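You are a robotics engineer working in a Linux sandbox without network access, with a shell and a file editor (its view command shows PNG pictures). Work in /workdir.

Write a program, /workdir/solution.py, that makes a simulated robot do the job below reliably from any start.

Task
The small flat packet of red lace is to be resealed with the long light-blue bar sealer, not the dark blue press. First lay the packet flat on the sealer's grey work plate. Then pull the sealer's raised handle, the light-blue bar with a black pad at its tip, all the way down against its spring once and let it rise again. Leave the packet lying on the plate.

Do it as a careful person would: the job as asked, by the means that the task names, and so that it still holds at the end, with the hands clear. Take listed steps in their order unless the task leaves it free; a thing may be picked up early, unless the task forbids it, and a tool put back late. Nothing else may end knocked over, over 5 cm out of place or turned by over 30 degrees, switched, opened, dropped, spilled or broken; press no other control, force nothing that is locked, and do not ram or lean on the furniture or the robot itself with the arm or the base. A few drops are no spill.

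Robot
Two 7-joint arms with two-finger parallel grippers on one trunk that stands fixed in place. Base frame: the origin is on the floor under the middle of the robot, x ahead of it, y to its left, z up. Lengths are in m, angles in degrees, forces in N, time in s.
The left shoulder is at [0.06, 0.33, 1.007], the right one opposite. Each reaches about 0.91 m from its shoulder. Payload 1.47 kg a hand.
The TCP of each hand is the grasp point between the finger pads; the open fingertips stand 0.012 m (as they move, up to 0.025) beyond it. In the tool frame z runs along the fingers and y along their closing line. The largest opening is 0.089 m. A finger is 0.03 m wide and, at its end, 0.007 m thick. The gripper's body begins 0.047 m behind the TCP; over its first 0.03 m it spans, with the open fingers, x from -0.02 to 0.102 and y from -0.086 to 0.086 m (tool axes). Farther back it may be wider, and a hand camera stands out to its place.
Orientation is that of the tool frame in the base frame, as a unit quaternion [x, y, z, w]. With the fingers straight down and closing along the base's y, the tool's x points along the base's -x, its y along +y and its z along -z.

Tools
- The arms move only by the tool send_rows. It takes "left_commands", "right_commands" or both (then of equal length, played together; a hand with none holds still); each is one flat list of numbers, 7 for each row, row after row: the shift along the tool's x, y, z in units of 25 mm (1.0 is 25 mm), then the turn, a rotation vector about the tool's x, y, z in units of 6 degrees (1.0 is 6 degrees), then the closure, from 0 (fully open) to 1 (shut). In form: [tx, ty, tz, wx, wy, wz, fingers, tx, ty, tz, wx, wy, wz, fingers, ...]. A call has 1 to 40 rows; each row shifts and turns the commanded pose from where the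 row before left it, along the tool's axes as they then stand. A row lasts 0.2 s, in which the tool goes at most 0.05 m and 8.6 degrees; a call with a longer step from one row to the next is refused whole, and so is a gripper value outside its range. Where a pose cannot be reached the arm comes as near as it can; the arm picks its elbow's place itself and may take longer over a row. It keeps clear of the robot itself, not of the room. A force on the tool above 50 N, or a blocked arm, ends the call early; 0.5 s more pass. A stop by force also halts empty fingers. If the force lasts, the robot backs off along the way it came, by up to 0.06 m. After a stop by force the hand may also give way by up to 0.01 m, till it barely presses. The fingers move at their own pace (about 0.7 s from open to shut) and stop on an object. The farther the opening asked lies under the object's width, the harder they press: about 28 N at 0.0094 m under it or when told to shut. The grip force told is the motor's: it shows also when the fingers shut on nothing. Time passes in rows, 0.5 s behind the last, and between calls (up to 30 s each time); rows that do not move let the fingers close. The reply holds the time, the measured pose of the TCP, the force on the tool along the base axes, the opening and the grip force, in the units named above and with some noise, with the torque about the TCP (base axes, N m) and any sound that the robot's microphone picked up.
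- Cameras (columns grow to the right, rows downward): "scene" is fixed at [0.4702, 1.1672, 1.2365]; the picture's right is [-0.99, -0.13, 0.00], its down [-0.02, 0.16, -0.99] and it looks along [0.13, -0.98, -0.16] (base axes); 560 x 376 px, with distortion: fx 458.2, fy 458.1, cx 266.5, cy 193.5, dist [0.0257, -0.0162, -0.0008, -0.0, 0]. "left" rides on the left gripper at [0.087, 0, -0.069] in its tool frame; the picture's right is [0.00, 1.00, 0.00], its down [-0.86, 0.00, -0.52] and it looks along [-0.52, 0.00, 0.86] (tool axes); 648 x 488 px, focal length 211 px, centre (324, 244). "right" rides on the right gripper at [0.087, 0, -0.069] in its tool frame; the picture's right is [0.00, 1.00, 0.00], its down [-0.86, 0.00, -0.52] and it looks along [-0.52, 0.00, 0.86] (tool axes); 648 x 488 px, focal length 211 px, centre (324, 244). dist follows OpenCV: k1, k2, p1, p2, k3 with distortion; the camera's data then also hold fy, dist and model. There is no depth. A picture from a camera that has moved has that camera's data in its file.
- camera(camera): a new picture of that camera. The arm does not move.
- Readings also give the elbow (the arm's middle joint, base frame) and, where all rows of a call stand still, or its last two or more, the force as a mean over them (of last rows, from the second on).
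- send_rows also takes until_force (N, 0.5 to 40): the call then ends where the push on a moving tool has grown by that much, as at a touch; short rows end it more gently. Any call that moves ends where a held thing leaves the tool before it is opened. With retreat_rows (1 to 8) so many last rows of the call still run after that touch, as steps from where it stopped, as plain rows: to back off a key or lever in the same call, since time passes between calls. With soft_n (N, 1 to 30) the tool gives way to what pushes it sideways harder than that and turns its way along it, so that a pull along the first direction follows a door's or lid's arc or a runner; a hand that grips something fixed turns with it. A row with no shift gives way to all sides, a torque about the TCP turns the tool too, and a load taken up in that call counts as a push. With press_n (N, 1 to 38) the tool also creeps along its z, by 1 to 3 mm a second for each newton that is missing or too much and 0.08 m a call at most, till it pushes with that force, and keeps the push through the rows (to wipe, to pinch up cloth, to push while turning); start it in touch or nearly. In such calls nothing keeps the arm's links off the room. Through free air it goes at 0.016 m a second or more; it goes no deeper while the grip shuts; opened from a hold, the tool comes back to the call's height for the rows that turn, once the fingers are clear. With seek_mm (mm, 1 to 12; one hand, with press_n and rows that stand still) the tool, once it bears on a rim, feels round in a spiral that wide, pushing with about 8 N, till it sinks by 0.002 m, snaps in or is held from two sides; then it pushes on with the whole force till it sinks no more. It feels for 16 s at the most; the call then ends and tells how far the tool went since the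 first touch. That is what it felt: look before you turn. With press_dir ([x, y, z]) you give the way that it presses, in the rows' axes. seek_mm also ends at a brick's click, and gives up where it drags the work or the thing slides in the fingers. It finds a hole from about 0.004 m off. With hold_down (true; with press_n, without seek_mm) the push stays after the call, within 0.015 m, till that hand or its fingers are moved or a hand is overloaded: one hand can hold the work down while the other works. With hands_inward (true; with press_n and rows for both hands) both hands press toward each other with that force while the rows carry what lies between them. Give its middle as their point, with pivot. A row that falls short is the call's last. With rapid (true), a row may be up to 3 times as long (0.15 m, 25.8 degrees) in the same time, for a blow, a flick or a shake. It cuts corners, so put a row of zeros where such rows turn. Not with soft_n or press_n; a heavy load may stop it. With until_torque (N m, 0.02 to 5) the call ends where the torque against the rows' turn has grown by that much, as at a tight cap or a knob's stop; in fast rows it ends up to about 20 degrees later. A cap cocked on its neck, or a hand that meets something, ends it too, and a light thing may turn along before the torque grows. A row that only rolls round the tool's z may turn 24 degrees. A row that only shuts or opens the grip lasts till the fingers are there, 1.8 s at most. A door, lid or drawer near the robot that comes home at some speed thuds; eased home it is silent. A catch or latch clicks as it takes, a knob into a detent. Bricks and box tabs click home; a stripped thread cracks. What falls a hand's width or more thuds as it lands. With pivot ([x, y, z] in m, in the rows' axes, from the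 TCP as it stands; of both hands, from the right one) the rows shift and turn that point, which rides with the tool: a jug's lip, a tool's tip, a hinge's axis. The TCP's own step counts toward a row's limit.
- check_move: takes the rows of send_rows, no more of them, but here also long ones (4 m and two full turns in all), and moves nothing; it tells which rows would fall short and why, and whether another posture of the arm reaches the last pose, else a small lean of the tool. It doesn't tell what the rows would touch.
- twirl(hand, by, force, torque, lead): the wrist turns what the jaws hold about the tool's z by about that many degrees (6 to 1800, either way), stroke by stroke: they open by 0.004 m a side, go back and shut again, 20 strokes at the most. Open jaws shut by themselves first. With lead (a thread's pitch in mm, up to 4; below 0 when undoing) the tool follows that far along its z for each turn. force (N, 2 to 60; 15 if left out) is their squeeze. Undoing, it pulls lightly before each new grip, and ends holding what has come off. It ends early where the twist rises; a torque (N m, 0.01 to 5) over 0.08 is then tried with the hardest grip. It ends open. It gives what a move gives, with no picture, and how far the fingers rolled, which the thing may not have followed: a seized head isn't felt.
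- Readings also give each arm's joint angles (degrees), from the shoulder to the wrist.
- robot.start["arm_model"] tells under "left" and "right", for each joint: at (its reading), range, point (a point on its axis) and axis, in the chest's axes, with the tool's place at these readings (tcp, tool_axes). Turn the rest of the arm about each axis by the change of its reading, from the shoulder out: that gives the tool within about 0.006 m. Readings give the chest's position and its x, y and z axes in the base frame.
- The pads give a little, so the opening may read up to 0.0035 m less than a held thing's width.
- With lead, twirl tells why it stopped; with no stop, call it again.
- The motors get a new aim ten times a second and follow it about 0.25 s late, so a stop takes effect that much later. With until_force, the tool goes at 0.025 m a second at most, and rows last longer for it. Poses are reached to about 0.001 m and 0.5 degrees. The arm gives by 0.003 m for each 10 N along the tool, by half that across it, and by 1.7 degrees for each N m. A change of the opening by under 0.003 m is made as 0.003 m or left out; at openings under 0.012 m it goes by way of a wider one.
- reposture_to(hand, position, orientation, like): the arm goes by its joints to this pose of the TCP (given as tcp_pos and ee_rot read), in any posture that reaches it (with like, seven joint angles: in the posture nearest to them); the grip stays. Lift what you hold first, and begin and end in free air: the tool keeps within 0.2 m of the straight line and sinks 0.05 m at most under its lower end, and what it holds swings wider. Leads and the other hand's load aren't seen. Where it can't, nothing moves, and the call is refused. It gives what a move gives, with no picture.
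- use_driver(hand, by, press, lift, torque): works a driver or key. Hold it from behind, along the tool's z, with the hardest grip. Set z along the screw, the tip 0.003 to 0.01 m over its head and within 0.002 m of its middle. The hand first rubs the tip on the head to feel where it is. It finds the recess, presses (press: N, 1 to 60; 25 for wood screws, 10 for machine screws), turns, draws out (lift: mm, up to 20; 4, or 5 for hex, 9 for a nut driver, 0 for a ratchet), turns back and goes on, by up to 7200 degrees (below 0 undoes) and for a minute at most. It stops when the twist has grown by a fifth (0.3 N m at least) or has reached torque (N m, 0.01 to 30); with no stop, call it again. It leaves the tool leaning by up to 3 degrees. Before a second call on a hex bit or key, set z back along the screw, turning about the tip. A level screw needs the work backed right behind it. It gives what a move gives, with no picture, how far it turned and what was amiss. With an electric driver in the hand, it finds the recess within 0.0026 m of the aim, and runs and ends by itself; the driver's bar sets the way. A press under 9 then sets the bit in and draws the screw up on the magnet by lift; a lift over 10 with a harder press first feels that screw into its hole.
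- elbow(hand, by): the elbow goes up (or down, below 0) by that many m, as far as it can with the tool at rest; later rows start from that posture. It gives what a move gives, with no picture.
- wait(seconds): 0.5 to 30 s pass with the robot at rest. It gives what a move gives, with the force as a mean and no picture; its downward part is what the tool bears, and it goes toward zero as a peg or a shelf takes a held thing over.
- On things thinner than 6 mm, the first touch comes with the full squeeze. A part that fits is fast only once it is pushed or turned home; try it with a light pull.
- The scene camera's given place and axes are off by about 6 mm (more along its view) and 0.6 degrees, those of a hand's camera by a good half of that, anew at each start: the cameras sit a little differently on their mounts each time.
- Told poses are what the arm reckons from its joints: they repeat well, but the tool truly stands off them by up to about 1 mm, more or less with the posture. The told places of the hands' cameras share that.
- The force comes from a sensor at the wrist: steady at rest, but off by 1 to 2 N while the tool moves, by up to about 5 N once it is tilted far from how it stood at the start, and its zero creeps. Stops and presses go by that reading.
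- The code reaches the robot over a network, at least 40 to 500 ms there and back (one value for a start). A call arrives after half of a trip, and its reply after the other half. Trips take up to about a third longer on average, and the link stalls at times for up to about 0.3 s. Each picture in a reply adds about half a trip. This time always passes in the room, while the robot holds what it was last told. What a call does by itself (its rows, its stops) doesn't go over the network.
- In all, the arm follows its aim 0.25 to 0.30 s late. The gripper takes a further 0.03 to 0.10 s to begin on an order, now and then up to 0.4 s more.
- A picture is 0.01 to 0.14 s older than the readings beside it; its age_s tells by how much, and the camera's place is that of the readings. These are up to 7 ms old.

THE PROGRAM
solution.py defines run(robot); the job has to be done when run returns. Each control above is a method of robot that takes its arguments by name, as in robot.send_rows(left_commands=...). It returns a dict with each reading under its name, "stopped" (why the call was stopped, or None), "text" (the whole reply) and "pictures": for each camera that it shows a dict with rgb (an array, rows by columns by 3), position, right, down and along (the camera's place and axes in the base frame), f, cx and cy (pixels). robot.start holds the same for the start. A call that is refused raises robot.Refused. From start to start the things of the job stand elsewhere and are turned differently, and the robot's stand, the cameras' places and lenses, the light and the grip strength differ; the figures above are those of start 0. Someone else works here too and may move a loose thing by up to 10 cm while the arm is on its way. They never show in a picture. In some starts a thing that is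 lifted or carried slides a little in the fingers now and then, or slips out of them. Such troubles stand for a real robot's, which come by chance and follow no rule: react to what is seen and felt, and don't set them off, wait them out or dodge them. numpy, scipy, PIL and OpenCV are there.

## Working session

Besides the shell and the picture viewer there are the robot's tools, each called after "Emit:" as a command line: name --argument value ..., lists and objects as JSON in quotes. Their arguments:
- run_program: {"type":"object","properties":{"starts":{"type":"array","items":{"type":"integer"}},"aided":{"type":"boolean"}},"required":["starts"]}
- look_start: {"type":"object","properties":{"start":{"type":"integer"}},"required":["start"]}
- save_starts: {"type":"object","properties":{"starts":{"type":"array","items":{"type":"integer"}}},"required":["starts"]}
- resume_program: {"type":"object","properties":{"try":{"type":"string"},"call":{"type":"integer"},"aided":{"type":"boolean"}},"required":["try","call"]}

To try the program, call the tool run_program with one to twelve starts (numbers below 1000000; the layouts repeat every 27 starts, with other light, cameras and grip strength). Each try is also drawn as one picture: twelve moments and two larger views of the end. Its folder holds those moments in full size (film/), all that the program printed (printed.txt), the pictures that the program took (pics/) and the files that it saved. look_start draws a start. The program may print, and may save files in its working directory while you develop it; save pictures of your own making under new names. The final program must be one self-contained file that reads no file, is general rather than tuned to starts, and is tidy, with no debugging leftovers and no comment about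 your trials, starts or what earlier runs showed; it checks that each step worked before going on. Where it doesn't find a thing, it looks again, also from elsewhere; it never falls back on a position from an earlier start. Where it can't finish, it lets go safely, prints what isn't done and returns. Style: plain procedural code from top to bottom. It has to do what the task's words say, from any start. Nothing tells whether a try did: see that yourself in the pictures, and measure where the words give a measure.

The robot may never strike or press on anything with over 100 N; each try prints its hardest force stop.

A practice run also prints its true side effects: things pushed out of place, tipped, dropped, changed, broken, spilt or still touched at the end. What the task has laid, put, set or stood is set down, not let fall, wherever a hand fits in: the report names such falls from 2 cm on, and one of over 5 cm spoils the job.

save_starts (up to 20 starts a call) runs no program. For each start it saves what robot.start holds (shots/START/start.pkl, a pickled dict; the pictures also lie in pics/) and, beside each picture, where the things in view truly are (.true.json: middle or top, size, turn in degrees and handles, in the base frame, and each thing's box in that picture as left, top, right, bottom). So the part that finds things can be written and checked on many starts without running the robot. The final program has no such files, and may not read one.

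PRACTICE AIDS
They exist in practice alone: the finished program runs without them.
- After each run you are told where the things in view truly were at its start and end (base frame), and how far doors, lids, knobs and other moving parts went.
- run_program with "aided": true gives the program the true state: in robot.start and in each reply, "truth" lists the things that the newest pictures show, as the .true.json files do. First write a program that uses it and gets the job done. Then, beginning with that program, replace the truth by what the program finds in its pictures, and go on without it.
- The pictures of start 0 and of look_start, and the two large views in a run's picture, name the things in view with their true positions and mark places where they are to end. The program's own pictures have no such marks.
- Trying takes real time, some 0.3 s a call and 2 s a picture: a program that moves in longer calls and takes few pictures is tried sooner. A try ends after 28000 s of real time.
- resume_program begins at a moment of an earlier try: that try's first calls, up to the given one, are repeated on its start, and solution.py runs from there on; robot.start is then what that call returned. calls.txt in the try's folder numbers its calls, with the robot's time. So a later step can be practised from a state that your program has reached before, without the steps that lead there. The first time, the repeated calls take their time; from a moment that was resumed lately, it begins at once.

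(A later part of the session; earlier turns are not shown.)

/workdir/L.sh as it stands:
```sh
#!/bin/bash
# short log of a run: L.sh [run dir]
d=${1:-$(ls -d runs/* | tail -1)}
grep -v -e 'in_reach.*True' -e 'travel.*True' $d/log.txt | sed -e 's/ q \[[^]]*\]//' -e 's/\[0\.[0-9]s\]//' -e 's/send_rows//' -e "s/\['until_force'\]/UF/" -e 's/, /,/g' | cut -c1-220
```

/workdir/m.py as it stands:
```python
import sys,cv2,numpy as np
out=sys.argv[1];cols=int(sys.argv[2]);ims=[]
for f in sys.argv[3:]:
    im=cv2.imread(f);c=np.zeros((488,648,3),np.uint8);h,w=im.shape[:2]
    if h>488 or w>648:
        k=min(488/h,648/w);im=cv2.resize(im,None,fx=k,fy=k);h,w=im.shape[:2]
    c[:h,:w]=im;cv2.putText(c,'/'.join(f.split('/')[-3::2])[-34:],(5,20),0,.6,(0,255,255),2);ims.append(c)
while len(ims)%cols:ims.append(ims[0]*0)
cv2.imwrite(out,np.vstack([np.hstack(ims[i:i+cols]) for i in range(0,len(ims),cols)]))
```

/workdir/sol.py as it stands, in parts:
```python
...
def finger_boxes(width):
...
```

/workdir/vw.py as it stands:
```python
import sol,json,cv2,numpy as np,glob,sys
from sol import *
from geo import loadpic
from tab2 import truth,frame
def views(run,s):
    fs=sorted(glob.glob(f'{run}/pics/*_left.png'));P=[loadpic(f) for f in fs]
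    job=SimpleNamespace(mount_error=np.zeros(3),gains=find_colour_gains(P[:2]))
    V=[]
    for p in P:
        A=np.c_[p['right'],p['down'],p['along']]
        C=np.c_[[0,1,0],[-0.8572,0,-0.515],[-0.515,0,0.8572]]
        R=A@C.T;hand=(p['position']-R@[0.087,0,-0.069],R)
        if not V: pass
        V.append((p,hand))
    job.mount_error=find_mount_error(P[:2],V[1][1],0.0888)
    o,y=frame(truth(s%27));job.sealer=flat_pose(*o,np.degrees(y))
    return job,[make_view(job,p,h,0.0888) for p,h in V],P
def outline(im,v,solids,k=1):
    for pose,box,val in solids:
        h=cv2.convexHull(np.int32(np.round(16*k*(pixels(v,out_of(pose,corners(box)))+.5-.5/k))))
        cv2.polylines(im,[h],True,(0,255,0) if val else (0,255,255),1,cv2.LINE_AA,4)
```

Emit:
run_program --starts '[0,1,12,14,21,6]' --aided true

```text
start 0: the program ran to its end; ended at 77 s after 45 calls; force stops 0; side effects: none; picture: runs/013_start0/film.png
truly, at the start (base frame, m): lace pack middle [0.453, 0.266, 0.865], turned -92.0 degrees; sealer jaw top [0.712, 0.477, 0.92], turned -95.0 degrees; impulse sealer bar middle [0.779, 0.49, 0.99], turned to -0.0 degrees (shut 0.0, open 18.0); leather tag middle [0.497, 0.039, 0.862], turned -85.0 degrees; hot foil press lever middle [0.713, 0.06, 1.234], turned to -0.0 degrees (shut 0.0, open 62.0); leather tag middle [0.506, 0.129, 0.862], turned -90.0 degrees; hot foil press ram middle [0.685, 0.063, 1.0], slid to -0.0 (shut -0.002, open 0.058)
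truly, at the end (base frame, m): lace pack middle [0.676, 0.44, 0.924], turned -96.0 degrees; sealer jaw top [0.712, 0.477, 0.92], turned -95.0 degrees; impulse sealer bar middle [0.779, 0.49, 0.99], turned to -0.0 degrees (shut 0.0, open 18.0); taped kraft box middle [0.493, 0.441, 0.875], turned -91.0 degrees; impulse sealer timer dial middle [0.714, 0.326, 0.9], turned to 0.0 degrees (shut 0.0, open 120.0); taped kraft box middle [0.505, 0.566, 0.875], turned -87.0 degrees; impulse sealer middle [0.716, 0.461, 0.912], turned -95.0 degrees; rubber stamp middle [0.517, 0.7, 0.899], turned -105.0 degrees; embossing folder middle [0.512, -0.283, 0.909], turned to -0.0 degrees (shut 0.0, open 80.0); embossing roller sliding bed middle [0.519, -0.284, 0.897], slid to 0.0 (shut 0.0, open 0.285); hot foil press ram middle [0.685, 0.063, 1.0], slid to -0.0 (shut -0.002, open 0.058); leather tag middle [0.506, 0.129, 0.862], turned -90.0 degrees; hot foil press lever middle [0.713, 0.06, 1.234], turned to -0.0 degrees (shut 0.0, open 62.0); impulse sealer cord middle [0.928, 0.416, 0.882]; embossing roller crank middle [0.644, -0.455, 1.003], turned to 0.0 degrees (shut 0.0, open 360.0); parcel scale tare button middle [0.766, 0.743, 0.879], slid to -0.0 (shut 0.0, open 0.002)
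truly, parts that move: impulse sealer bar turns from 0 (shut) to 18 (open) degrees: -0 at the start, -0 to 18 on the way, -0 at the end; hot foil press lever turns from 0 (shut) to 62 (open) degrees: -0 at the start, -0 to -0 on the way, -0 at the end; hot foil press ram slides from -2 (shut) to 58 (open) mm: -0 at the start, -0 to -0 on the way, -0 at the end; embossing folder turns from 0 (shut) to 80 (open) degrees: -0 at the start, -0 to -0 on the way, -0 at the end; embossing roller sliding bed slides from 0 (shut) to 285 (open) mm: 0 at the start, 0 to 0 on the way, 0 at the end; embossing roller crank turns from 0 (shut) to 360 (open) degrees: 0 at the start, 0 to 0 on the way, 0 at the end; impulse sealer timer dial turns from 0 (shut) to 120 (open) degrees: 0 at the start, 0 to 0 on the way, 0 at the end; hot foil press power switch slides from 0 (shut) to 16 (open) mm: 0 at the start, 0 to 0 on the way, 0 at the end
  find_packet[0.0s] at [-0.03, -0.041, 0.92] yaw 1 err [2.0, -2.0, 1.0] 1.7
Done: the packet lies on the plate; the handle went down once and is up again.

start 1: the program ran to its end; ended at 152 s after 71 calls; force stops 0; side effects: none; picture: runs/013_start1/film.png
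truly, at the start (base frame, m): lace pack middle [0.537, 0.276, 0.865], turned -35.0 degrees; sealer jaw top [0.489, 0.549, 0.92], turned -89.0 degrees; impulse sealer bar middle [0.554, 0.569, 0.99], turned to -0.0 degrees (shut 0.0, open 18.0); hot foil press lever middle [0.537, 0.135, 1.234], turned to -0.0 degrees (shut 0.0, open 62.0); hot foil press ram middle [0.51, 0.134, 1.0], slid to -0.0 (shut -0.002, open 0.058); leather tag middle [0.326, 0.09, 0.862], turned -79.0 degrees; hot foil press power switch middle [0.553, 0.028, 0.937], slid to 0.0 (shut 0.0, open 0.016); leather tag middle [0.324, 0.18, 0.862], turned -84.0 degrees; taped kraft box middle [0.276, 0.488, 0.875], turned -85.0 degrees; embossing folder middle [0.378, -0.229, 0.909], turned to -0.0 degrees (shut 0.0, open 80.0); embossing roller sliding bed middle [0.385, -0.229, 0.897], slid to 0.0 (shut 0.0, open 0.285); embossing roller roller middle [0.524, -0.225, 0.936], turned to 0.0 degrees (shut 0.0, open 360.0); impulse sealer timer dial middle [0.508, 0.399, 0.9], turned to 0.0 degrees (shut 0.0, open 120.0); taped kraft box middle [0.273, 0.613, 0.875], turned -81.0 degrees
truly, at the end (base frame, m): lace pack middle [0.456, 0.548, 0.924], turned 91.0 degrees; sealer jaw top [0.489, 0.549, 0.92], turned -89.0 degrees; impulse sealer bar middle [0.554, 0.569, 0.99], turned to -0.0 degrees (shut 0.0, open 18.0); taped kraft box middle [0.276, 0.488, 0.875], turned -85.0 degrees; impulse sealer timer dial middle [0.508, 0.399, 0.9], turned to 0.0 degrees (shut 0.0, open 120.0); taped kraft box middle [0.273, 0.613, 0.875], turned -81.0 degrees; impulse sealer middle [0.495, 0.534, 0.912], turned -89.0 degrees; embossing roller crank middle [0.529, -0.385, 1.003], turned to 0.0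 degrees (shut 0.0, open 360.0); embossing folder middle [0.378, -0.229, 0.909], turned to -0.0 degrees (shut 0.0, open 80.0); embossing roller sliding bed middle [0.385, -0.229, 0.897], slid to 0.0 (shut 0.0, open 0.285); rubber stamp middle [0.269, 0.748, 0.899], turned -99.0 degrees; embossing roller roller middle [0.524, -0.225, 0.936], turned to 0.0 degrees (shut 0.0, open 360.0); hot foil press ram middle [0.51, 0.134, 1.0], slid to -0.0 (shut -0.002, open 0.058); leather tag middle [0.324, 0.18, 0.862], turned -84.0 degrees; hot foil press lever middle [0.537, 0.135, 1.234], turned to -0.0 degrees (shut 0.0, open 62.0); impulse sealer cord middle [0.71, 0.513, 0.882]
truly, parts that move: impulse sealer bar turns from 0 (shut) to 18 (open) degrees: -0 at the start, -0 to 18 on the way, -0 at the end; hot foil press lever turns from 0 (shut) to 62 (open) degrees: -0 at the start, -0 to -0 on the way, -0 at the end; hot foil press ram slides from -2 (shut) to 58 (open) mm: -0 at the start, -0 to -0 on the way, -0 at the end; hot foil press power switch slides from 0 (shut) to 16 (open) mm: 0 at the start, 0 to 0 on the way, 0 at the end; embossing folder turns from 0 (shut) to 80 (open) degrees: -0 at the start, -0 to -0 on the way, -0 at the end; embossing roller sliding bed slides from 0 (shut) to 285 (open) mm: 0 at the start, 0 to 0 on the way, 0 at the end; embossing roller roller turns from 0 (shut) to 360 (open) degrees: 0 at the start, 0 to 0 on the way, 0 at the end; impulse sealer timer dial turns from 0 (shut) to 120 (open) degrees: 0 at the start, 0 to 0 on the way, 0 at the end
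  find_packet[0.0s] at [-0.03, -0.0, 0.92] yaw -0 err [1.0, 0.0, 1.0] 0.3
Done: the packet lies on the plate; the handle went down once and is up again.

start 12: the program ran to its end; ended at 48 s after 20 calls; force stops 0; side effects: none; picture: runs/013_start12/film.png
truly, at the start (base frame, m): lace pack middle [0.802, 0.208, 0.865], turned 21.0 degrees; sealer jaw top [0.641, 0.503, 0.92], turned -94.0 degrees; impulse sealer bar middle [0.707, 0.516, 0.99], turned to -0.0 degrees (shut 0.0, open 18.0); embossing roller crank middle [0.588, -0.431, 1.003], turned to 0.0 degrees (shut 0.0, open 360.0); embossing folder middle [0.453, -0.261, 0.909], turned to -0.0 degrees (shut 0.0, open 80.0); embossing roller sliding bed middle [0.46, -0.261, 0.897], slid to 0.0 (shut 0.0, open 0.285); embossing roller roller middle [0.6, -0.271, 0.936], turned to 0.0 degrees (shut 0.0, open 360.0); taped kraft box middle [0.423, 0.463, 0.875], turned -90.0 degrees; leather tag middle [0.44, 0.151, 0.862], turned -89.0 degrees; hot foil press lever middle [0.648, 0.086, 1.234], turned to -0.0 degrees (shut 0.0, open 62.0)
truly, at the end (base frame, m): lace pack middle [0.656, 0.239, 0.865], turned 22.0 degrees; sealer jaw top [0.641, 0.503, 0.92], turned -94.0 degrees; impulse sealer bar middle [0.707, 0.516, 0.99], turned to -0.0 degrees (shut 0.0, open 18.0); impulse sealer timer dial middle [0.645, 0.352, 0.9], turned to 0.0 degrees (shut 0.0, open 120.0); hot foil press ram middle [0.621, 0.088, 1.0], slid to -0.0 (shut -0.002, open 0.058); impulse sealer middle [0.645, 0.487, 0.912], turned -94.0 degrees; leather tag middle [0.44, 0.151, 0.862], turned -89.0 degrees; hot foil press power switch middle [0.653, -0.022, 0.937], slid to 0.0 (shut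 0.0, open 0.016); leather tag middle [0.434, 0.062, 0.862], turned -84.0 degrees; impulse sealer cord middle [0.858, 0.445, 0.882]; hot foil press cord middle [0.843, 0.001, 0.885]; embossing roller crank middle [0.588, -0.431, 1.003], turned to 0.0 degrees (shut 0.0, open 360.0); hot foil press lever middle [0.648, 0.086, 1.234], turned to -0.0 degrees (shut 0.0, open 62.0); taped kraft box middle [0.423, 0.463, 0.875], turned -90.0 degrees; hot foil press plug middle [0.901, 0.007, 0.99], turned -94.0 degrees; embossing folder middle [0.453, -0.261, 0.909], turned to -0.0 degrees (shut 0.0, open 80.0)
truly, parts that move: impulse sealer bar turns from 0 (shut) to 18 (open) degrees: -0 at the start, -0 to -0 on the way, -0 at the end; embossing roller crank turns from 0 (shut) to 360 (open) degrees: 0 at the start, 0 to 0 on the way, 0 at the end; embossing folder turns from 0 (shut) to 80 (open) degrees: -0 at the start, -0 to -0 on the way, -0 at the end; embossing roller sliding bed slides from 0 (shut) to 285 (open) mm: 0 at the start, 0 to 0 on the way, 0 at the end; embossing roller roller turns from 0 (shut) to 360 (open) degrees: 0 at the start, 0 to 0 on the way, 0 at the end; hot foil press lever turns from 0 (shut) to 62 (open) degrees: -0 at the start, -0 to -0 on the way, -0 at the end; impulse sealer timer dial turns from 0 (shut) to 120 (open) degrees: 0 at the start, 0 to 0 on the way, 0 at the end; hot foil press ram slides from -2 (shut) to 58 (open) mm: -0 at the start, -0 to -0 on the way, -0 at the end
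Not done: laying the packet on the plate and pulling the handle down and letting it rise (the hand cannot get at the packet).
  travel[0.0s] False

start 14: the program ran to its end; ended at 22 s after 8 calls; force stops 0; side effects: none; picture: runs/013_start14/film.png
truly, at the start (base frame, m): lace pack middle [0.606, 0.181, 0.865], turned -87.0 degrees; sealer jaw top [0.554, 0.491, 0.92], turned -92.0 degrees; impulse sealer bar middle [0.62, 0.507, 0.99], turned to -0.0 degrees (shut 0.0, open 18.0); hot foil press lever middle [0.577, 0.075, 1.234], turned to -0.0 degrees (shut 0.0, open 62.0); hot foil press ram middle [0.55, 0.076, 1.0], slid to -0.0 (shut -0.002, open 0.058); leather tag middle [0.363, 0.042, 0.862], turned -82.0 degrees; leather tag middle [0.366, 0.132, 0.862], turned -87.0 degrees; taped kraft box middle [0.338, 0.443, 0.875], turned -88.0 degrees; hot foil press power switch middle [0.586, -0.033, 0.937], slid to 0.0 (shut 0.0, open 0.016); taped kraft box middle [0.342, 0.568, 0.875], turned -84.0 degrees; impulse sealer timer dial middle [0.564, 0.34, 0.9], turned to 0.0 degrees (shut 0.0, open 120.0); embossing folder middle [0.395, -0.279, 0.909], turned to -0.0 degrees (shut 0.0, open 80.0); embossing roller sliding bed middle [0.402, -0.279, 0.897], slid to 0.0 (shut 0.0, open 0.285)
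truly, at the end (base frame, m): lace pack middle [0.606, 0.181, 0.865], turned -87.0 degrees; sealer jaw top [0.554, 0.491, 0.92], turned -92.0 degrees; impulse sealer bar middle [0.62, 0.507, 0.99], turned to -0.0 degrees (shut 0.0, open 18.0); taped kraft box middle [0.338, 0.443, 0.875], turned -88.0 degrees; impulse sealer timer dial middle [0.564, 0.34, 0.9], turned to 0.0 degrees (shut 0.0, open 120.0); impulse sealer middle [0.559, 0.476, 0.912], turned -92.0 degrees; taped kraft box middle [0.342, 0.568, 0.875], turned -84.0 degrees; embossing folder middle [0.395, -0.279, 0.909], turned to -0.0 degrees (shut 0.0, open 80.0); embossing roller sliding bed middle [0.402, -0.279, 0.897], slid to 0.0 (shut 0.0, open 0.285); embossing roller crank middle [0.536, -0.444, 1.003], turned to 0.0 degrees (shut 0.0, open 360.0); rubber stamp middle [0.347, 0.703, 0.899], turned -102.0 degrees; embossing roller roller middle [0.542, -0.284, 0.936], turned to 0.0 degrees (shut 0.0, open 360.0); hot foil press ram middle [0.55, 0.076, 1.0], slid to -0.0 (shut -0.002, open 0.058); leather tag middle [0.366, 0.132, 0.862], turned -87.0 degrees; hot foil press lever middle [0.577, 0.075, 1.234], turned to -0.0 degrees (shut 0.0, open 62.0); impulse sealer cord middle [0.773, 0.441, 0.882]
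truly, parts that move: impulse sealer bar turns from 0 (shut) to 18 (open) degrees: -0 at the start, -0 to -0 on the way, -0 at the end; hot foil press lever turns from 0 (shut) to 62 (open) degrees: -0 at the start, -0 to -0 on the way, -0 at the end; hot foil press ram slides from -2 (shut) to 58 (open) mm: -0 at the start, -0 to -0 on the way, -0 at the end; hot foil press power switch slides from 0 (shut) to 16 (open) mm: 0 at the start, 0 to 0 on the way, 0 at the end; impulse sealer timer dial turns from 0 (shut) to 120 (open) degrees: 0 at the start, 0 to 0 on the way, 0 at the end; embossing folder turns from 0 (shut) to 80 (open) degrees: -0 at the start, -0 to -0 on the way, -0 at the end; embossing roller sliding bed slides from 0 (shut) to 285 (open) mm: 0 at the start, 0 to 0 on the way, 0 at the end; embossing roller crank turns from 0 (shut) to 360 (open) degrees: 0 at the start, 0 to 0 on the way, 0 at the end
  travel[0.0s] True
t 21.5 send_rows n=1  p [0.4242, 0.4356, 1.1197] F [0.2, 0.2, 0.2] w 0.0888 g 0 q [-1, -43, -15, 138, -2, 54, -15]

start 21: the program ran to its end; ended at 127 s after 66 calls; force stops 0; side effects: none; picture: runs/013_start21/film.png
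truly, at the start (base frame, m): lace pack middle [0.67, 0.272, 0.865], turned -65.0 degrees; sealer jaw top [0.473, 0.516, 0.92], turned -88.0 degrees; impulse sealer bar middle [0.537, 0.537, 0.99], turned to -0.0 degrees (shut 0.0, open 18.0); hot foil press lever middle [0.526, 0.103, 1.234], turned to -0.0 degrees (shut 0.0, open 62.0); hot foil press ram middle [0.499, 0.102, 1.0], slid to -0.0 (shut -0.002, open 0.058); leather tag middle [0.316, 0.055, 0.862], turned -78.0 degrees; hot foil press power switch middle [0.543, -0.003, 0.937], slid to 0.0 (shut 0.0, open 0.016); leather tag middle [0.312, 0.145, 0.862], turned -83.0 degrees; embossing folder middle [0.371, -0.263, 0.909], turned to -0.0 degrees (shut 0.0, open 80.0); embossing roller sliding bed middle [0.378, -0.263, 0.897], slid to 0.0 (shut 0.0, open 0.285); embossing roller roller middle [0.518, -0.257, 0.936], turned to 0.0 degrees (shut 0.0, open 360.0); taped kraft box middle [0.26, 0.453, 0.875], turned -84.0 degrees
truly, at the end (base frame, m): lace pack middle [0.442, 0.474, 0.924], turned -88.0 degrees; sealer jaw top [0.473, 0.516, 0.92], turned -88.0 degrees; impulse sealer bar middle [0.537, 0.537, 0.99], turned to -0.0 degrees (shut 0.0, open 18.0); taped kraft box middle [0.26, 0.453, 0.875], turned -84.0 degrees; impulse sealer timer dial middle [0.494, 0.367, 0.9], turned to 0.0 degrees (shut 0.0, open 120.0); taped kraft box middle [0.255, 0.578, 0.875], turned -80.0 degrees; impulse sealer middle [0.479, 0.502, 0.912], turned -88.0 degrees; embossing folder middle [0.371, -0.263, 0.909], turned to -0.0 degrees (shut 0.0, open 80.0); embossing roller crank middle [0.524, -0.417, 1.003], turned to 0.0 degrees (shut 0.0, open 360.0); embossing roller sliding bed middle [0.378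, -0.263, 0.897], slid to 0.0 (shut 0.0, open 0.285); embossing roller roller middle [0.518, -0.257, 0.936], turned to 0.0 degrees (shut 0.0, open 360.0); rubber stamp middle [0.25, 0.713, 0.899], turned -98.0 degrees; hot foil press ram middle [0.499, 0.102, 1.0], slid to -0.0 (shut -0.002, open 0.058); leather tag middle [0.312, 0.145, 0.862], turned -83.0 degrees; hot foil press lever middle [0.526, 0.103, 1.234], turned to -0.0 degrees (shut 0.0, open 62.0); impulse sealer cord middle [0.694, 0.483, 0.882]
truly, parts that move: impulse sealer bar turns from 0 (shut) to 18 (open) degrees: -0 at the start, -0 to 18 on the way, -0 at the end; hot foil press lever turns from 0 (shut) to 62 (open) degrees: -0 at the start, -0 to -0 on the way, -0 at the end; hot foil press ram slides from -2 (shut) to 58 (open) mm: -0 at the start, -0 to -0 on the way, -0 at the end; hot foil press power switch slides from 0 (shut) to 16 (open) mm: 0 at the start, 0 to 0 on the way, 0 at the end; embossing folder turns from 0 (shut) to 80 (open) degrees: -0 at the start, -0 to -0 on the way, -0 at the end; embossing roller sliding bed slides from 0 (shut) to 285 (open) mm: 0 at the start, 0 to 0 on the way, 0 at the end; embossing roller roller turns from 0 (shut) to 360 (open) degrees: 0 at the start, 0 to 0 on the way, 0 at the end; embossing roller crank turns from 0 (shut) to 360 (open) degrees: 0 at the start, 0 to 0 on the way, 0 at the end
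  find_packet[0.0s] at [-0.03, -0.041, 0.92] yaw -1 err [-0.0, -0.0, 1.0] -0.7
Done: the packet lies on the plate; the handle went down once and is up again.

start 6: the program ran to its end; ended at 70 s after 45 calls; force stops 0; side effects: none; picture: runs/013_start6/film.png
truly, at the start (base frame, m): lace pack middle [0.31, 0.323, 0.865], turned -125.0 degrees; sealer jaw top [0.577, 0.478, 0.92], turned -94.0 degrees; impulse sealer bar middle [0.643, 0.492, 0.99], turned to -0.0 degrees (shut 0.0, open 18.0); hot foil press lever middle [0.584, 0.062, 1.234], turned to -0.0 degrees (shut 0.0, open 62.0); hot foil press ram middle [0.556, 0.064, 1.0], slid to -0.0 (shut -0.002, open 0.058); leather tag middle [0.369, 0.037, 0.862], turned -84.0 degrees; taped kraft box middle [0.359, 0.439, 0.875], turned -90.0 degrees; leather tag middle [0.376, 0.127, 0.862], turned -89.0 degrees; hot foil press power switch middle [0.588, -0.046, 0.937], slid to 0.0 (shut 0.0, open 0.016); taped kraft box middle [0.368, 0.564, 0.875], turned -86.0 degrees; embossing folder middle [0.388, -0.285, 0.909], turned to -0.0 degrees (shut 0.0, open 80.0); impulse sealer timer dial middle [0.581, 0.327, 0.9], turned to 0.0 degrees (shut 0.0, open 120.0); embossing roller sliding bed middle [0.395, -0.286, 0.897], slid to 0.0 (shut 0.0, open 0.285); impulse sealer middle [0.581, 0.463, 0.912], turned -94.0 degrees
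truly, at the end (base frame, m): lace pack middle [0.543, 0.443, 0.924], turned -95.0 degrees; sealer jaw top [0.577, 0.478, 0.92], turned -94.0 degrees; impulse sealer bar middle [0.643, 0.492, 0.99], turned to -0.0 degrees (shut 0.0, open 18.0); taped kraft box middle [0.359, 0.439, 0.875], turned -90.0 degrees; impulse sealer timer dial middle [0.581, 0.327, 0.9], turned to 0.0 degrees (shut 0.0, open 120.0); taped kraft box middle [0.368, 0.564, 0.875], turned -86.0 degrees; impulse sealer middle [0.581, 0.463, 0.912], turned -94.0 degrees; embossing folder middle [0.388, -0.285, 0.909], turned to -0.0 degrees (shut 0.0, open 80.0); embossing roller sliding bed middle [0.395, -0.286, 0.897], slid to 0.0 (shut 0.0, open 0.285); embossing roller crank middle [0.523, -0.455, 1.003], turned to 0.0 degrees (shut 0.0, open 360.0); rubber stamp middle [0.378, 0.698, 0.899], turned -104.0 degrees; embossing roller roller middle [0.535, -0.296, 0.936], turned to 0.0 degrees (shut 0.0, open 360.0); hot foil press ram middle [0.556, 0.064, 1.0], slid to -0.0 (shut -0.002, open 0.058); leather tag middle [0.376, 0.127, 0.862], turned -89.0 degrees; hot foil press lever middle [0.584, 0.062, 1.234], turned to -0.0 degrees (shut 0.0, open 62.0); impulse sealer cord middle [0.793, 0.421, 0.882]
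truly, parts that move: impulse sealer bar turns from 0 (shut) to 18 (open) degrees: -0 at the start, -0 to 18 on the way, -0 at the end; hot foil press lever turns from 0 (shut) to 62 (open) degrees: -0 at the start, -0 to -0 on the way, -0 at the end; hot foil press ram slides from -2 (shut) to 58 (open) mm: -0 at the start, -0 to -0 on the way, -0 at the end; hot foil press power switch slides from 0 (shut) to 16 (open) mm: 0 at the start, 0 to 0 on the way, 0 at the end; embossing folder turns from 0 (shut) to 80 (open) degrees: -0 at the start, -0 to -0 on the way, -0 at the end; impulse sealer timer dial turns from 0 (shut) to 120 (open) degrees: 0 at the start, 0 to 0 on the way, 0 at the end; embossing roller sliding bed slides from 0 (shut) to 285 (open) mm: 0 at the start, 0 to 0 on the way, 0 at the end; embossing roller crank turns from 0 (shut) to 360 (open) degrees: 0 at the start, 0 to 0 on the way, 0 at the end
  find_packet[0.0s] at [-0.03, -0.04, 0.92] yaw 0 err [2.0, -1.0, 1.0] 0.2
Done: the packet lies on the plate; the handle went down once and is up again.
```

```bash
cd /workdir && for s in 12 14; do echo == $s; ./L.sh runs/013_start$s | tail -n +4; done; for s in 1 21; do echo == $s; ./L.sh runs/013_start$s | grep -v ' bar ' | tail -n +4; done
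```

```text
== 12
  find_sealer err [4.8,-1.6,0.0] -1.0
t 8.0  n=9  p [0.4969,0.303,1.1602] F [0.0,-0.2,-0.2] w 0.0887 g 0   
  find_sealer err [2.1,1.2,0.0] -0.9
  find_press err [-0.6,-0.4,0.0] -3.2
  find_packet at [0.189,-0.283,0.86] yaw -64 err [4.0,-3.0,0.0] 0.4
  plan_carry None
  plan_slide[1.4s] ('yaw 6 lean 29 roll -10',[[0.19,-0.285,0.9],[0.18,-0.263,0.9],[0.034,-0.263,0.9]])
t 12.2  n=1  p [0.4966,0.3032,1.16] F [-0.1,0.0,-0.2] w 0.0000 g 17   
t 16.5  n=17  p [0.8063,0.2031,0.9448] F [0.2,-0.1,-0.3] w 0.0000 g 16   
  find_packet at [0.189,-0.28,0.86] yaw -63 err [4.0,0.0,0.0] 0.5
  plan_carry None
  plan_slide[1.3s] ('yaw 6 lean 29 roll -10',[[0.19,-0.282,0.9],[0.18,-0.263,0.9],[0.031,-0.263,0.9]])
t 19.9  n=2  p [0.8069,0.2063,0.9458] F [0.1,-0.1,0.0] w 0.0000 g 17   
t 23.1  n=11 UF p [0.8068,0.2063,0.8989] F [0.0,-0.2,-0.1] w 0.0000 g 17  STOP stopped in row 11 (left hand): the force on the tool changed by as much as was asked; the commanded pose now l 
t 32.0  n=40 ['press_n'] p [0.7459,0.2306,0.8977] F [3.4,-0.5,5.9] w 0.0000 g 17   
t 39.8  n=35 ['press_n'] p [0.6681,0.2376,0.8977] F [3.7,-0.8,5.9] w 0.0000 g 16   
t 42.3  n=8 ['press_n'] p [0.6569,0.2383,0.8977] F [3.1,-0.4,5.9] w 0.0000 g 17   
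t 44.3  n=6  p [0.6545,0.2381,0.9471] F [0.1,-0.2,0.0] w 0.0000 g 16   
  find_packet at [0.041,-0.262,0.86] yaw -63 err [5.0,0.0,0.0] 0.2
  plan_carry ('yaw 117 lean 0 roll -0',[[0.041,-0.262,0.882],[0.041,-0.262,0.967],[-0.107,-0.249,0.967],[-0.029,-0.02,0.967],[-0.029,-0.02,0.942]])
t 47.0  n=1  p [0.6545,0.2381,0.9468] F [0.2,-0.3,0.0] w 0.0784 g 0   
  travel False
  find_packet at [0.04,-0.263,0.86] yaw -63 err [3.0,-0.0,0.0] 0.0
  plan_carry None
  plan_slide None
Not done: laying the packet on the plate and pulling the handle down and letting it rise (the hand cannot get at the packet).
  travel False
== 14
  find_mount_error [-3.8,-1.4,4.0]
  find_sealer err [2.5,-0.7,0.0] 0.1
t 11.9  n=7  p [0.4181,0.2841,1.1606] F [0.0,0.4,0.3] w 0.0888 g 0   
  find_sealer err [0.8,1.1,0.0] 0.7
  find_press err [3.6,-2.4,0.0] -1.5
  find_packet at [0.064,-0.311,0.86] yaw 5 err [5.0,-2.0,0.0] 0.7
  plan_carry None
  plan_slide[4.7s] None
Not done: laying the packet on the plate and pulling the handle down and letting it rise (the hand cannot get at the packet).
t 20.4  n=8  p [0.4242,0.4358,1.1195] F [0.2,0.2,0.2] w 0.0888 g 0   
t 21.5  n=1  p [0.4242,0.4356,1.1197] F [0.2,0.2,0.2] w 0.0888 g 0   
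== 1
  find_mount_error [4.0,1.5,1.2]
  find_sealer err [-1.5,0.9,0.0] -0.2
t 11.0  n=4  p [0.362,0.3356,1.1595] F [0.0,-0.2,-0.2] w 0.0888 g 0   
  find_sealer err [-1.2,0.2,0.0] 0.1
  find_press err [-0.4,0.6,0.0] -1.4
  find_packet at [0.045,-0.273,0.86] yaw 53 err [3.0,1.0,0.0] -0.7
  plan_carry None
  plan_slide[3.2s] ('yaw -30 lean 30 roll -0',[[0.032,-0.264,0.9],[0.022,-0.265,0.9],[-0.082,-0.265,0.9],[-0.122,-0.238,0.9]])
t 17.4  n=1  p [0.3621,0.3363,1.16] F [-0.2,0.1,-0.5] w 0.0000 g 18   
t 20.9  n=13  p [0.5265,0.2872,0.9444] F [-0.3,0.2,-0.1] w 0.0000 g 18   
  find_packet at [0.046,-0.276,0.86] yaw 53 err [4.0,-2.0,0.0] -0.1
  plan_carry None
  plan_slide[2.5s] ('yaw -0 lean 0 roll -20',[[0.046,-0.275,0.896],[0.036,-0.274,0.896],[-0.069,-0.274,0.896],[-0.109,-0.247,0.896]])
t 29.3  n=19  p [0.5411,0.2759,0.9419] F [0.0,0.0,-0.1] w 0.0000 g 18   
t 32.4  n=11 UF p [0.5411,0.2752,0.8881] F [0.2,0.4,0.0] w 0.0000 g 18   
t 34.5  n=6  p [0.5408,0.2757,0.9415] F [0.1,0.1,-0.2] w 0.0000 g 18   
  find_packet None TRUE [-0.044,-0.269,0.865] tilt 0 yaw -41.0
t 38.6  n=13  p [0.3625,0.335,1.1596] F [0.1,0.1,-0.5] w 0.0000 g 18   
t 40.3  n=1  p [0.3626,0.3349,1.1595] F [0.0,0.1,-0.3] w 0.0888 g 0   
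  find_packet at [-0.041,-0.269,0.86] yaw 48 err [3.0,1.0,0.0] 0.6
  plan_carry ('yaw -132 lean 15 roll -0',[[-0.037,-0.265,0.885],[-0.037,-0.265,0.97],[-0.105,-0.244,0.97],[-0.034,-0.0,0.97],[-0.034,-0.0,0.945]])
t 42.9  n=1  p [0.3626,0.3349,1.1595] F [-0.3,0.0,-0.1] w 0.0788 g 0   
t 51.5  n=38  p [0.4577,0.2839,0.9352] F [-0.2,0.0,0.1] w 0.0788 g 0   
  find_packet at [-0.046,-0.271,0.86] yaw 49 err [-2.0,-2.0,0.0] 2.0
  plan_carry ('yaw -131 lean 15 roll -0',[[-0.042,-0.267,0.885],[-0.042,-0.267,0.97],[-0.105,-0.244,0.97],[-0.034,-0.0,0.97],[-0.034,-0.0,0.945]])
t 54.0  n=2  p [0.4521,0.2805,0.9353] F [0.0,0.1,-0.1] w 0.0788 g 0   
t 57.3  n=11 UF p [0.4524,0.2815,0.8846] F [-0.3,0.5,0.2] w 0.0788 g 0   
t 58.9  n=1  p [0.4531,0.2812,0.8869] F [-0.9,0.6,5.0] w 0.0536 g 20   
t 61.2  n=40  p [0.452,0.2815,0.9526] F [-0.1,0.8,-0.2] w 0.0536 g 0  STOP stopped in row 5 (left hand): the held thing left the tool; the commanded pose is now the measured one 
t 62.8  n=1  p [0.4515,0.2815,0.9531] F [-0.1,0.1,-0.2] w 0.0784 g 0   
t 64.7  n=5  p [0.4523,0.2818,0.9902] F [0.0,0.3,-0.1] w 0.0784 g 0   
  carry True
t 69.4  n=19  p [0.3594,0.486,1.12] F [-0.2,-0.1,-0.2] w 0.0784 g 0   
  find_packet at [-0.041,-0.268,0.86] yaw 46 err [3.0,1.0,0.0] -3.1
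  plan_carry ('yaw -134 lean 15 roll -0',[[-0.037,-0.264,0.885],[-0.037,-0.264,0.97],[-0.105,-0.244,0.97],[-0.034,-0.0,0.97],[-0.034,-0.0,0.945]])
t 71.9  n=1  p [0.3594,0.4858,1.1198] F [-0.3,0.2,-0.2] w 0.0784 g 0   
t 80.6  n=39  p [0.4575,0.2841,0.935] F [-0.2,0.3,0.2] w 0.0784 g 0   
  find_packet at [-0.046,-0.272,0.86] yaw 49 err [-2.0,-3.0,0.0] -0.6
  plan_carry ('yaw -131 lean 15 roll -0',[[-0.042,-0.268,0.885],[-0.042,-0.268,0.97],[-0.105,-0.244,0.97],[-0.034,-0.0,0.97],[-0.034,-0.0,0.945]])
t 83.1  n=2  p [0.4517,0.2804,0.9341] F [0.0,0.4,0.0] w 0.0784 g 0   
t 86.2  n=11 UF p [0.4524,0.2806,0.8842] F [-0.2,0.4,-0.2] w 0.0784 g 0   
t 87.8  n=1  p [0.4528,0.2803,0.8856] F [1.0,-0.7,2.7] w 0.0556 g 9   
t 97.3  n=40  p [0.4516,0.5404,0.9694] F [-0.3,0.0,-0.4] w 0.0556 g 6   
t 98.6  n=2  p [0.4535,0.5483,0.9688] F [-0.2,-0.1,0.1] w 0.0556 g 5   
t 101.6  n=7 UF p [0.4536,0.5483,0.9441] F [-0.3,0.4,-0.1] w 0.0556 g 5  STOP stopped in row 7 (left hand): the force on the tool changed by as much as was asked; the commanded pose now li 
t 102.9  n=1  p [0.4538,0.5484,0.9443] F [-0.4,0.3,-0.1] w 0.0792 g 0   
t 105.0  n=6  p [0.4532,0.548,0.9948] F [-0.3,0.2,-0.3] w 0.0792 g 0   
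  carry True
t 107.5  n=8  p [0.3586,0.4853,1.1204] F [-0.2,0.3,-0.2] w 0.0792 g 0   
  find_packet at [-0.031,-0.0,0.92] yaw -0 err [0.0,-0.0,1.0] 0.1
t 110.0  n=1  p [0.3588,0.4854,1.1203] F [-0.3,-0.1,-0.3] w 0.0000 g 19   
t 113.6  n=11  p [0.5558,0.6295,1.1073] F [-0.4,0.1,-0.4] w 0.0000 g 18   
t 115.7  n=6  p [0.5527,0.6477,1.0758] F [-0.3,0.2,-0.1] w 0.0000 g 18   
t 145.8  n=23  p [0.5531,0.6307,1.1073] F [0.0,0.5,-0.1] w 0.0000 g 19   
  pull_handle True
t 149.1  n=11  p [0.3587,0.4858,1.1195] F [-0.3,0.0,-0.1] w 0.0000 g 19   
t 150.8  n=1  p [0.359,0.4859,1.1196] F [-0.3,0.0,-0.2] w 0.0888 g 0   
  handle_is_up True
  find_packet at [-0.03,-0.0,0.92] yaw -0 err [1.0,0.0,1.0] 0.3
Done: the packet lies on the plate; the handle went down once and is up again.
== 21
  find_mount_error [-1.2,-1.2,6.0]
  find_sealer err [-3.0,-0.5,0.0] -0.7
t 9.5  n=5  p [0.3464,0.302,1.1601] F [-0.1,0.2,0.0] w 0.0888 g 0   
  find_sealer err [-2.9,0.1,0.0] -0.1
  find_press err [-2.3,0.4,0.0] -1.9
  find_packet at [0.186,-0.25,0.86] yaw 24 err [-4.0,1.0,0.0] 0.9
  plan_carry None
  plan_slide[2.1s] ('yaw 0 lean 30 roll -0',[[0.169,-0.259,0.9],[0.159,-0.253,0.9],[0.0,-0.253,0.9]])
t 13.6  n=1  p [0.3463,0.3021,1.1602] F [0.1,0.3,-0.2] w 0.0000 g 22   
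t 17.5  n=16  p [0.6494,0.2644,0.9445] F [0.0,0.1,-0.2] w 0.0000 g 23   
  find_packet at [0.192,-0.253,0.86] yaw 24 err [1.0,-2.0,0.0] 0.9
  plan_carry None
  plan_slide[3.0s] ('yaw 0 lean 30 roll -0',[[0.175,-0.261,0.9],[0.165,-0.253,0.9],[0.007,-0.253,0.9]])
t 21.9  n=2  p [0.6544,0.2609,0.945] F [0.1,0.2,-0.3] w 0.0000 g 22   
t 24.8  n=11 UF p [0.6544,0.2622,0.8991] F [-1.9,0.6,2.2] w 0.0000 g 22  STOP stopped in row 11 (left hand): the force on the tool changed by as much as was asked; the commanded pose now l 
t 33.5  n=40 ['press_n'] p [0.5814,0.2667,0.8978] F [3.2,0.7,5.5] w 0.0000 g 22   
t 41.1  n=35 ['press_n'] p [0.5045,0.2637,0.8978] F [3.5,0.6,5.6] w 0.0000 g 22   
t 43.4  n=8 ['press_n'] p [0.4931,0.2629,0.8979] F [4.0,1.0,6.6] w 0.0000 g 22   
t 45.2  n=6  p [0.4895,0.2637,0.9474] F [0.1,0.3,-0.2] w 0.0000 g 22   
  find_packet at [0.036,-0.247,0.86] yaw 22 err [2.0,-1.0,0.0] 0.2
  plan_carry None
  plan_slide ('yaw -0 lean 15 roll -0',[[0.025,-0.254,0.898],[0.015,-0.253,0.898],[-0.079,-0.253,0.898],[-0.119,-0.256,0.898]])
t 47.2  n=1  p [0.4895,0.2636,0.9471] F [0.0,0.4,-0.2] w 0.0000 g 22   
t 48.6  n=4  p [0.505,0.2622,0.9433] F [0.1,0.3,-0.1] w 0.0000 g 22   
  find_packet at [0.036,-0.247,0.86] yaw 24 err [2.0,-1.0,0.0] 1.6
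  plan_carry None
  plan_slide ('yaw -0 lean 15 roll -0',[[0.025,-0.255,0.898],[0.015,-0.253,0.898],[-0.078,-0.253,0.898],[-0.118,-0.256,0.898]])
t 50.8  n=2  p [0.5048,0.2623,0.9432] F [-0.1,0.2,-0.2] w 0.0000 g 22   
t 53.7  n=11 UF p [0.5048,0.2628,0.8979] F [-0.2,0.4,0.4] w 0.0000 g 23  STOP stopped in row 11 (left hand): the force on the tool changed by as much as was asked; the commanded pose now l 
t 62.3  n=40 ['press_n'] p [0.4317,0.2604,0.8966] F [3.8,0.7,6.4] w 0.0000 g 22   
t 69.1  n=31 ['press_n'] p [0.3642,0.2545,0.8967] F [3.4,0.2,5.8] w 0.0000 g 22   
t 71.0  n=6  p [0.3615,0.2543,0.948] F [0.2,0.2,-0.1] w 0.0000 g 23   
  find_packet at [-0.103,-0.249,0.86] yaw 22 err [1.0,-0.0,0.0] 0.5
  plan_carry ('yaw 22 lean 0 roll -0',[[-0.103,-0.249,0.882],[-0.103,-0.249,0.967],[-0.029,-0.04,0.967],[-0.029,-0.04,0.942]])
t 72.7  n=1  p [0.3614,0.2544,0.9475] F [0.3,-0.1,0.0] w 0.0788 g 0   
t 74.4  n=5  p [0.3773,0.2637,0.9312] F [0.1,0.1,0.3] w 0.0788 g 0   
  find_packet at [-0.103,-0.248,0.86] yaw 22 err [1.0,1.0,0.0] 0.5
  plan_carry ('yaw 22 lean 0 roll -0',[[-0.103,-0.248,0.882],[-0.103,-0.248,0.967],[-0.029,-0.04,0.967],[-0.029,-0.04,0.942]])
t 75.8  n=2  p [0.3764,0.2637,0.9317] F [0.4,0.1,0.3] w 0.0788 g 0   
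t 78.6  n=11 UF p [0.3762,0.2635,0.882] F [0.5,0.2,0.4] w 0.0788 g 0   
t 79.6  n=1  p [0.3766,0.2634,0.8832] F [0.2,-0.2,2.8] w 0.0559 g 5   
t 84.8  n=22  p [0.4425,0.4743,0.9673] F [0.0,-0.1,-0.1] w 0.0555 g 5   
t 87.1  n=7 UF p [0.4428,0.4745,0.9424] F [-0.1,0.4,0.7] w 0.0555 g 6  STOP stopped in row 7 (left hand): the force on the tool changed by as much as was asked; the commanded pose now li 
t 88.1  n=1  p [0.4428,0.4745,0.9424] F [0.1,0.0,0.4] w 0.0792 g 0   
t 89.9  n=6  p [0.4428,0.4749,0.9926] F [0.4,0.0,-0.1] w 0.0792 g 0   
  carry True
t 92.2  n=8  p [0.3435,0.4507,1.1202] F [0.4,0.2,-0.1] w 0.0792 g 0   
  find_packet at [-0.03,-0.041,0.92] yaw 0 err [-1.0,-0.0,1.0] 0.5
t 93.8  n=1  p [0.3435,0.4507,1.1205] F [0.4,0.3,0.2] w 0.0000 g 23   
t 96.7  n=11  p [0.5357,0.5979,1.1082] F [0.0,0.0,0.1] w 0.0000 g 22   
t 98.6  n=6  p [0.5339,0.6152,1.0755] F [0.6,-0.1,0.1] w 0.0000 g 22   
t 122.5  n=22  p [0.5351,0.5982,1.1067] F [0.6,0.3,-0.3] w 0.0000 g 23   
  pull_handle True
t 125.3  n=11  p [0.3423,0.4517,1.1196] F [0.4,0.0,-0.3] w 0.0000 g 22   
t 126.8  n=1  p [0.3424,0.4517,1.1197] F [0.4,0.2,-0.1] w 0.0888 g 0   
  handle_is_up True
  find_packet at [-0.03,-0.041,0.92] yaw -1 err [-0.0,-0.0,1.0] -0.7
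Done: the packet lies on the plate; the handle went down once and is up again.
```

```bash
cd /workdir && ls runs/013_start1/pics/*left.png runs/013_start21/pics/*left.png runs/013_start12/pics/*left.png runs/005_start14/pics/*left.png | tr '\n' ' '; cat runs/013_start1/calls.txt | sed -n 20,50p | cut -c1-100
```

```text
runs/005_start14/pics/000_left.png runs/005_start14/pics/004_left.png runs/005_start14/pics/009_left.png runs/005_start14/pics/013_left.png runs/005_start14/pics/018_left.png runs/005_start14/pics/020_left.png runs/005_start14/pics/023_left.png runs/005_start14/pics/025_left.png runs/005_start14/pics/035_left.png runs/005_start14/pics/037_left.png runs/005_start14/pics/040_left.png runs/005_start14/pics/046_left.png runs/005_start14/pics/049_left.png runs/005_start14/pics/051_left.png runs/005_start14/pics/055_left.png runs/005_start14/pics/057_left.png runs/005_start14/pics/060_left.png runs/005_start14/pics/062_left.png runs/005_start14/pics/065_left.png runs/005_start14/pics/067_left.png runs/005_start14/pics/070_left.png runs/005_start14/pics/072_left.png runs/005_start14/pics/075_left.png runs/005_start14/pics/077_left.png runs/005_start14/pics/079_left.png runs/005_start14/pics/082_left.png runs/005_start14/pics/085_left.png runs/013_start1/pics/000_left.png runs/013_start1/pics/005_left.png runs/013_start1/pics/007_left.png runs/013_start1/pics/013_left.png runs/013_start1/pics/020_left.png runs/013_start1/pics/024_left.png runs/013_start1/pics/029_left.png runs/013_start1/pics/035_left.png runs/013_start1/pics/042_left.png runs/013_start1/pics/047_left.png runs/013_start1/pics/053_left.png runs/013_start1/pics/057_left.png runs/013_start1/pics/063_left.png runs/013_start1/pics/091_left.png runs/013_start12/pics/000_left.png runs/013_start12/pics/003_left.png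 runs/013_start12/pics/006_left.png runs/013_start12/pics/012_left.png runs/013_start12/pics/023_left.png runs/013_start12/pics/027_left.png runs/013_start21/pics/000_left.png runs/013_start21/pics/005_left.png runs/013_start21/pics/007_left.png runs/013_start21/pics/013_left.png runs/013_start21/pics/024_left.png runs/013_start21/pics/029_left.png runs/013_start21/pics/039_left.png runs/013_start21/pics/044_left.png runs/013_start21/pics/050_left.png runs/013_start21/pics/053_left.png runs/013_start21/pics/059_left.png runs/013_start21/pics/085_left.png 20 42.9 s send_rows
21 51.5 s send_rows
22 51.8 s camera
23 52.7 s check_move
24 54.0 s send_rows
25 57.3 s send_rows
26 58.9 s send_rows
27 59.2 s camera
28 61.2 s send_rows
29 62.8 s send_rows
30 64.7 s send_rows
31 69.4 s send_rows
32 69.8 s camera
33 70.7 s check_move
34 71.9 s send_rows
35 80.6 s send_rows
36 81.0 s camera
37 81.8 s check_move
38 83.1 s send_rows
39 86.2 s send_rows
40 87.8 s send_rows
41 88.2 s camera
42 97.3 s send_rows
43 98.6 s send_rows
44 99.0 s camera
45 101.6 s send_rows
46 102.9 s send_rows
47 105.0 s send_rows
48 107.5 s send_rows
49 108.0 s camera
50 110.0 s send_rows
```

```bash
cd /workdir && python3 m.py view/a.png 2 runs/013_start1/pics/0{29,35,47,53}_left.png
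```

```text
(no output)
```

View /workdir/view/a.png

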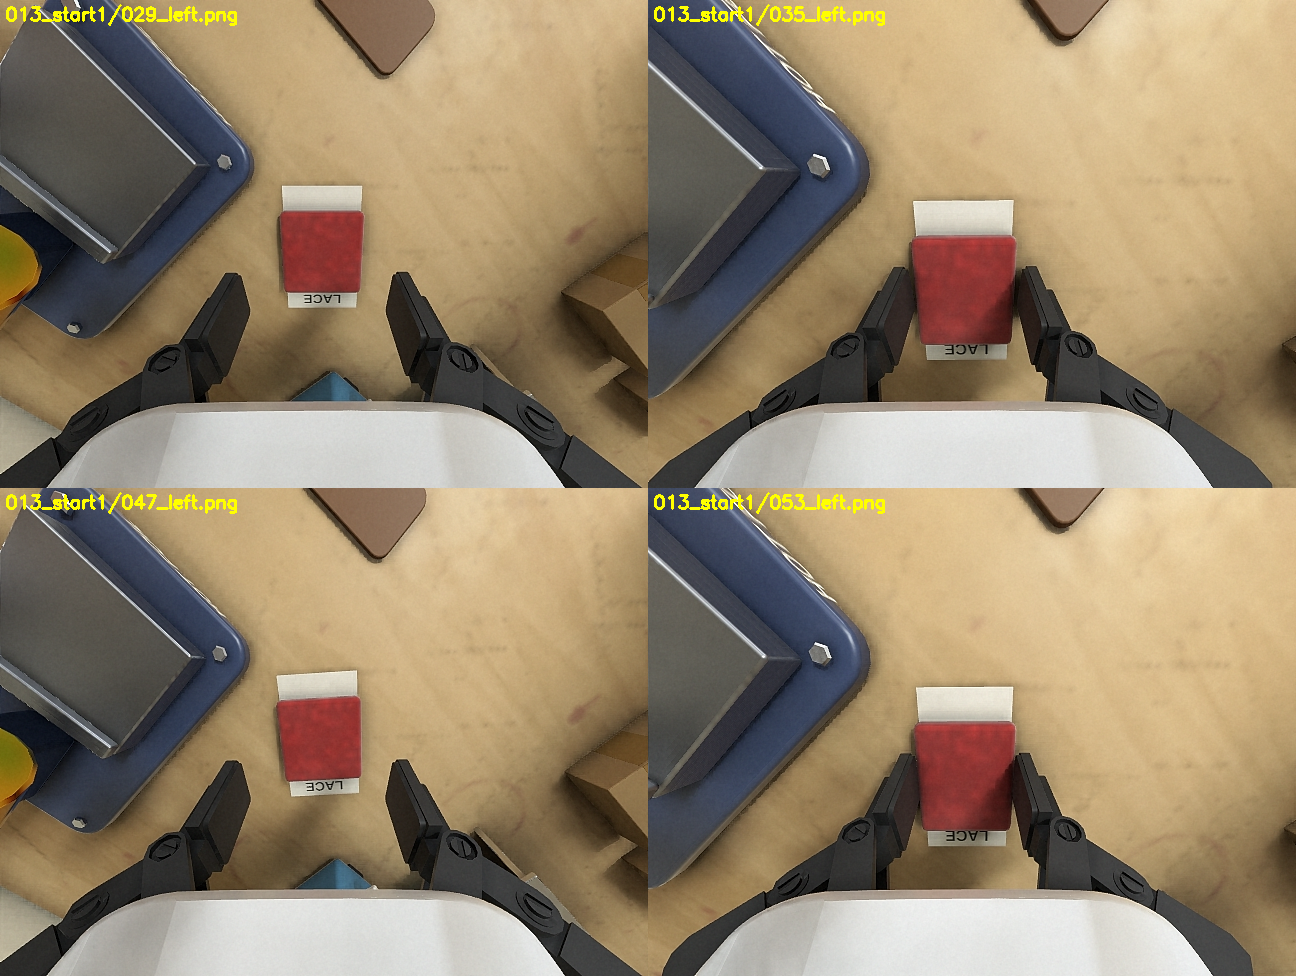

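```bash
cd /workdir && cat runs/013_start1/pics/035_left.json; echo; cat > t11.py <<'EOF'
from vw import *
job,V,P=views('runs/013_start1',1)
ims=[]
for i,w in ((6,0.0788),(7,0.0536),(11,0.0556)):
    v=V[i];p=P[i]
    A=np.c_[p['right'],p['down'],p['along']];C=np.c_[[0,1,0],[-0.8572,0,-0.515],[-0.515,0,0.8572]]
    R=A@C.T;hand=(p['position']-R@[0.087,0,-0.069],R)
    k=4;im=cv2.resize(p['rgb'][:,:,::-1],None,fx=k,fy=k,interpolation=cv2.INTER_CUBIC)
    outline(im,v,[(hand,b,1) for b in finger_boxes(w)[:2]],k)
    ims.append(im[230*k:370*k,190*k:450*k])
cv2.imwrite('view/a.png',np.vstack(ims))
EOF
python3 t11.py
```

```text
{"position": [0.411, 0.2287, 0.9734], "right": [-0.7747, 0.6323, 0.0008], "down": [0.6076, 0.7441, 0.2776], "along": [0.175, 0.2155, -0.9607], "f": 210.6, "cx": 324.0, "cy": 244.0, "age_s": 0.036}
```

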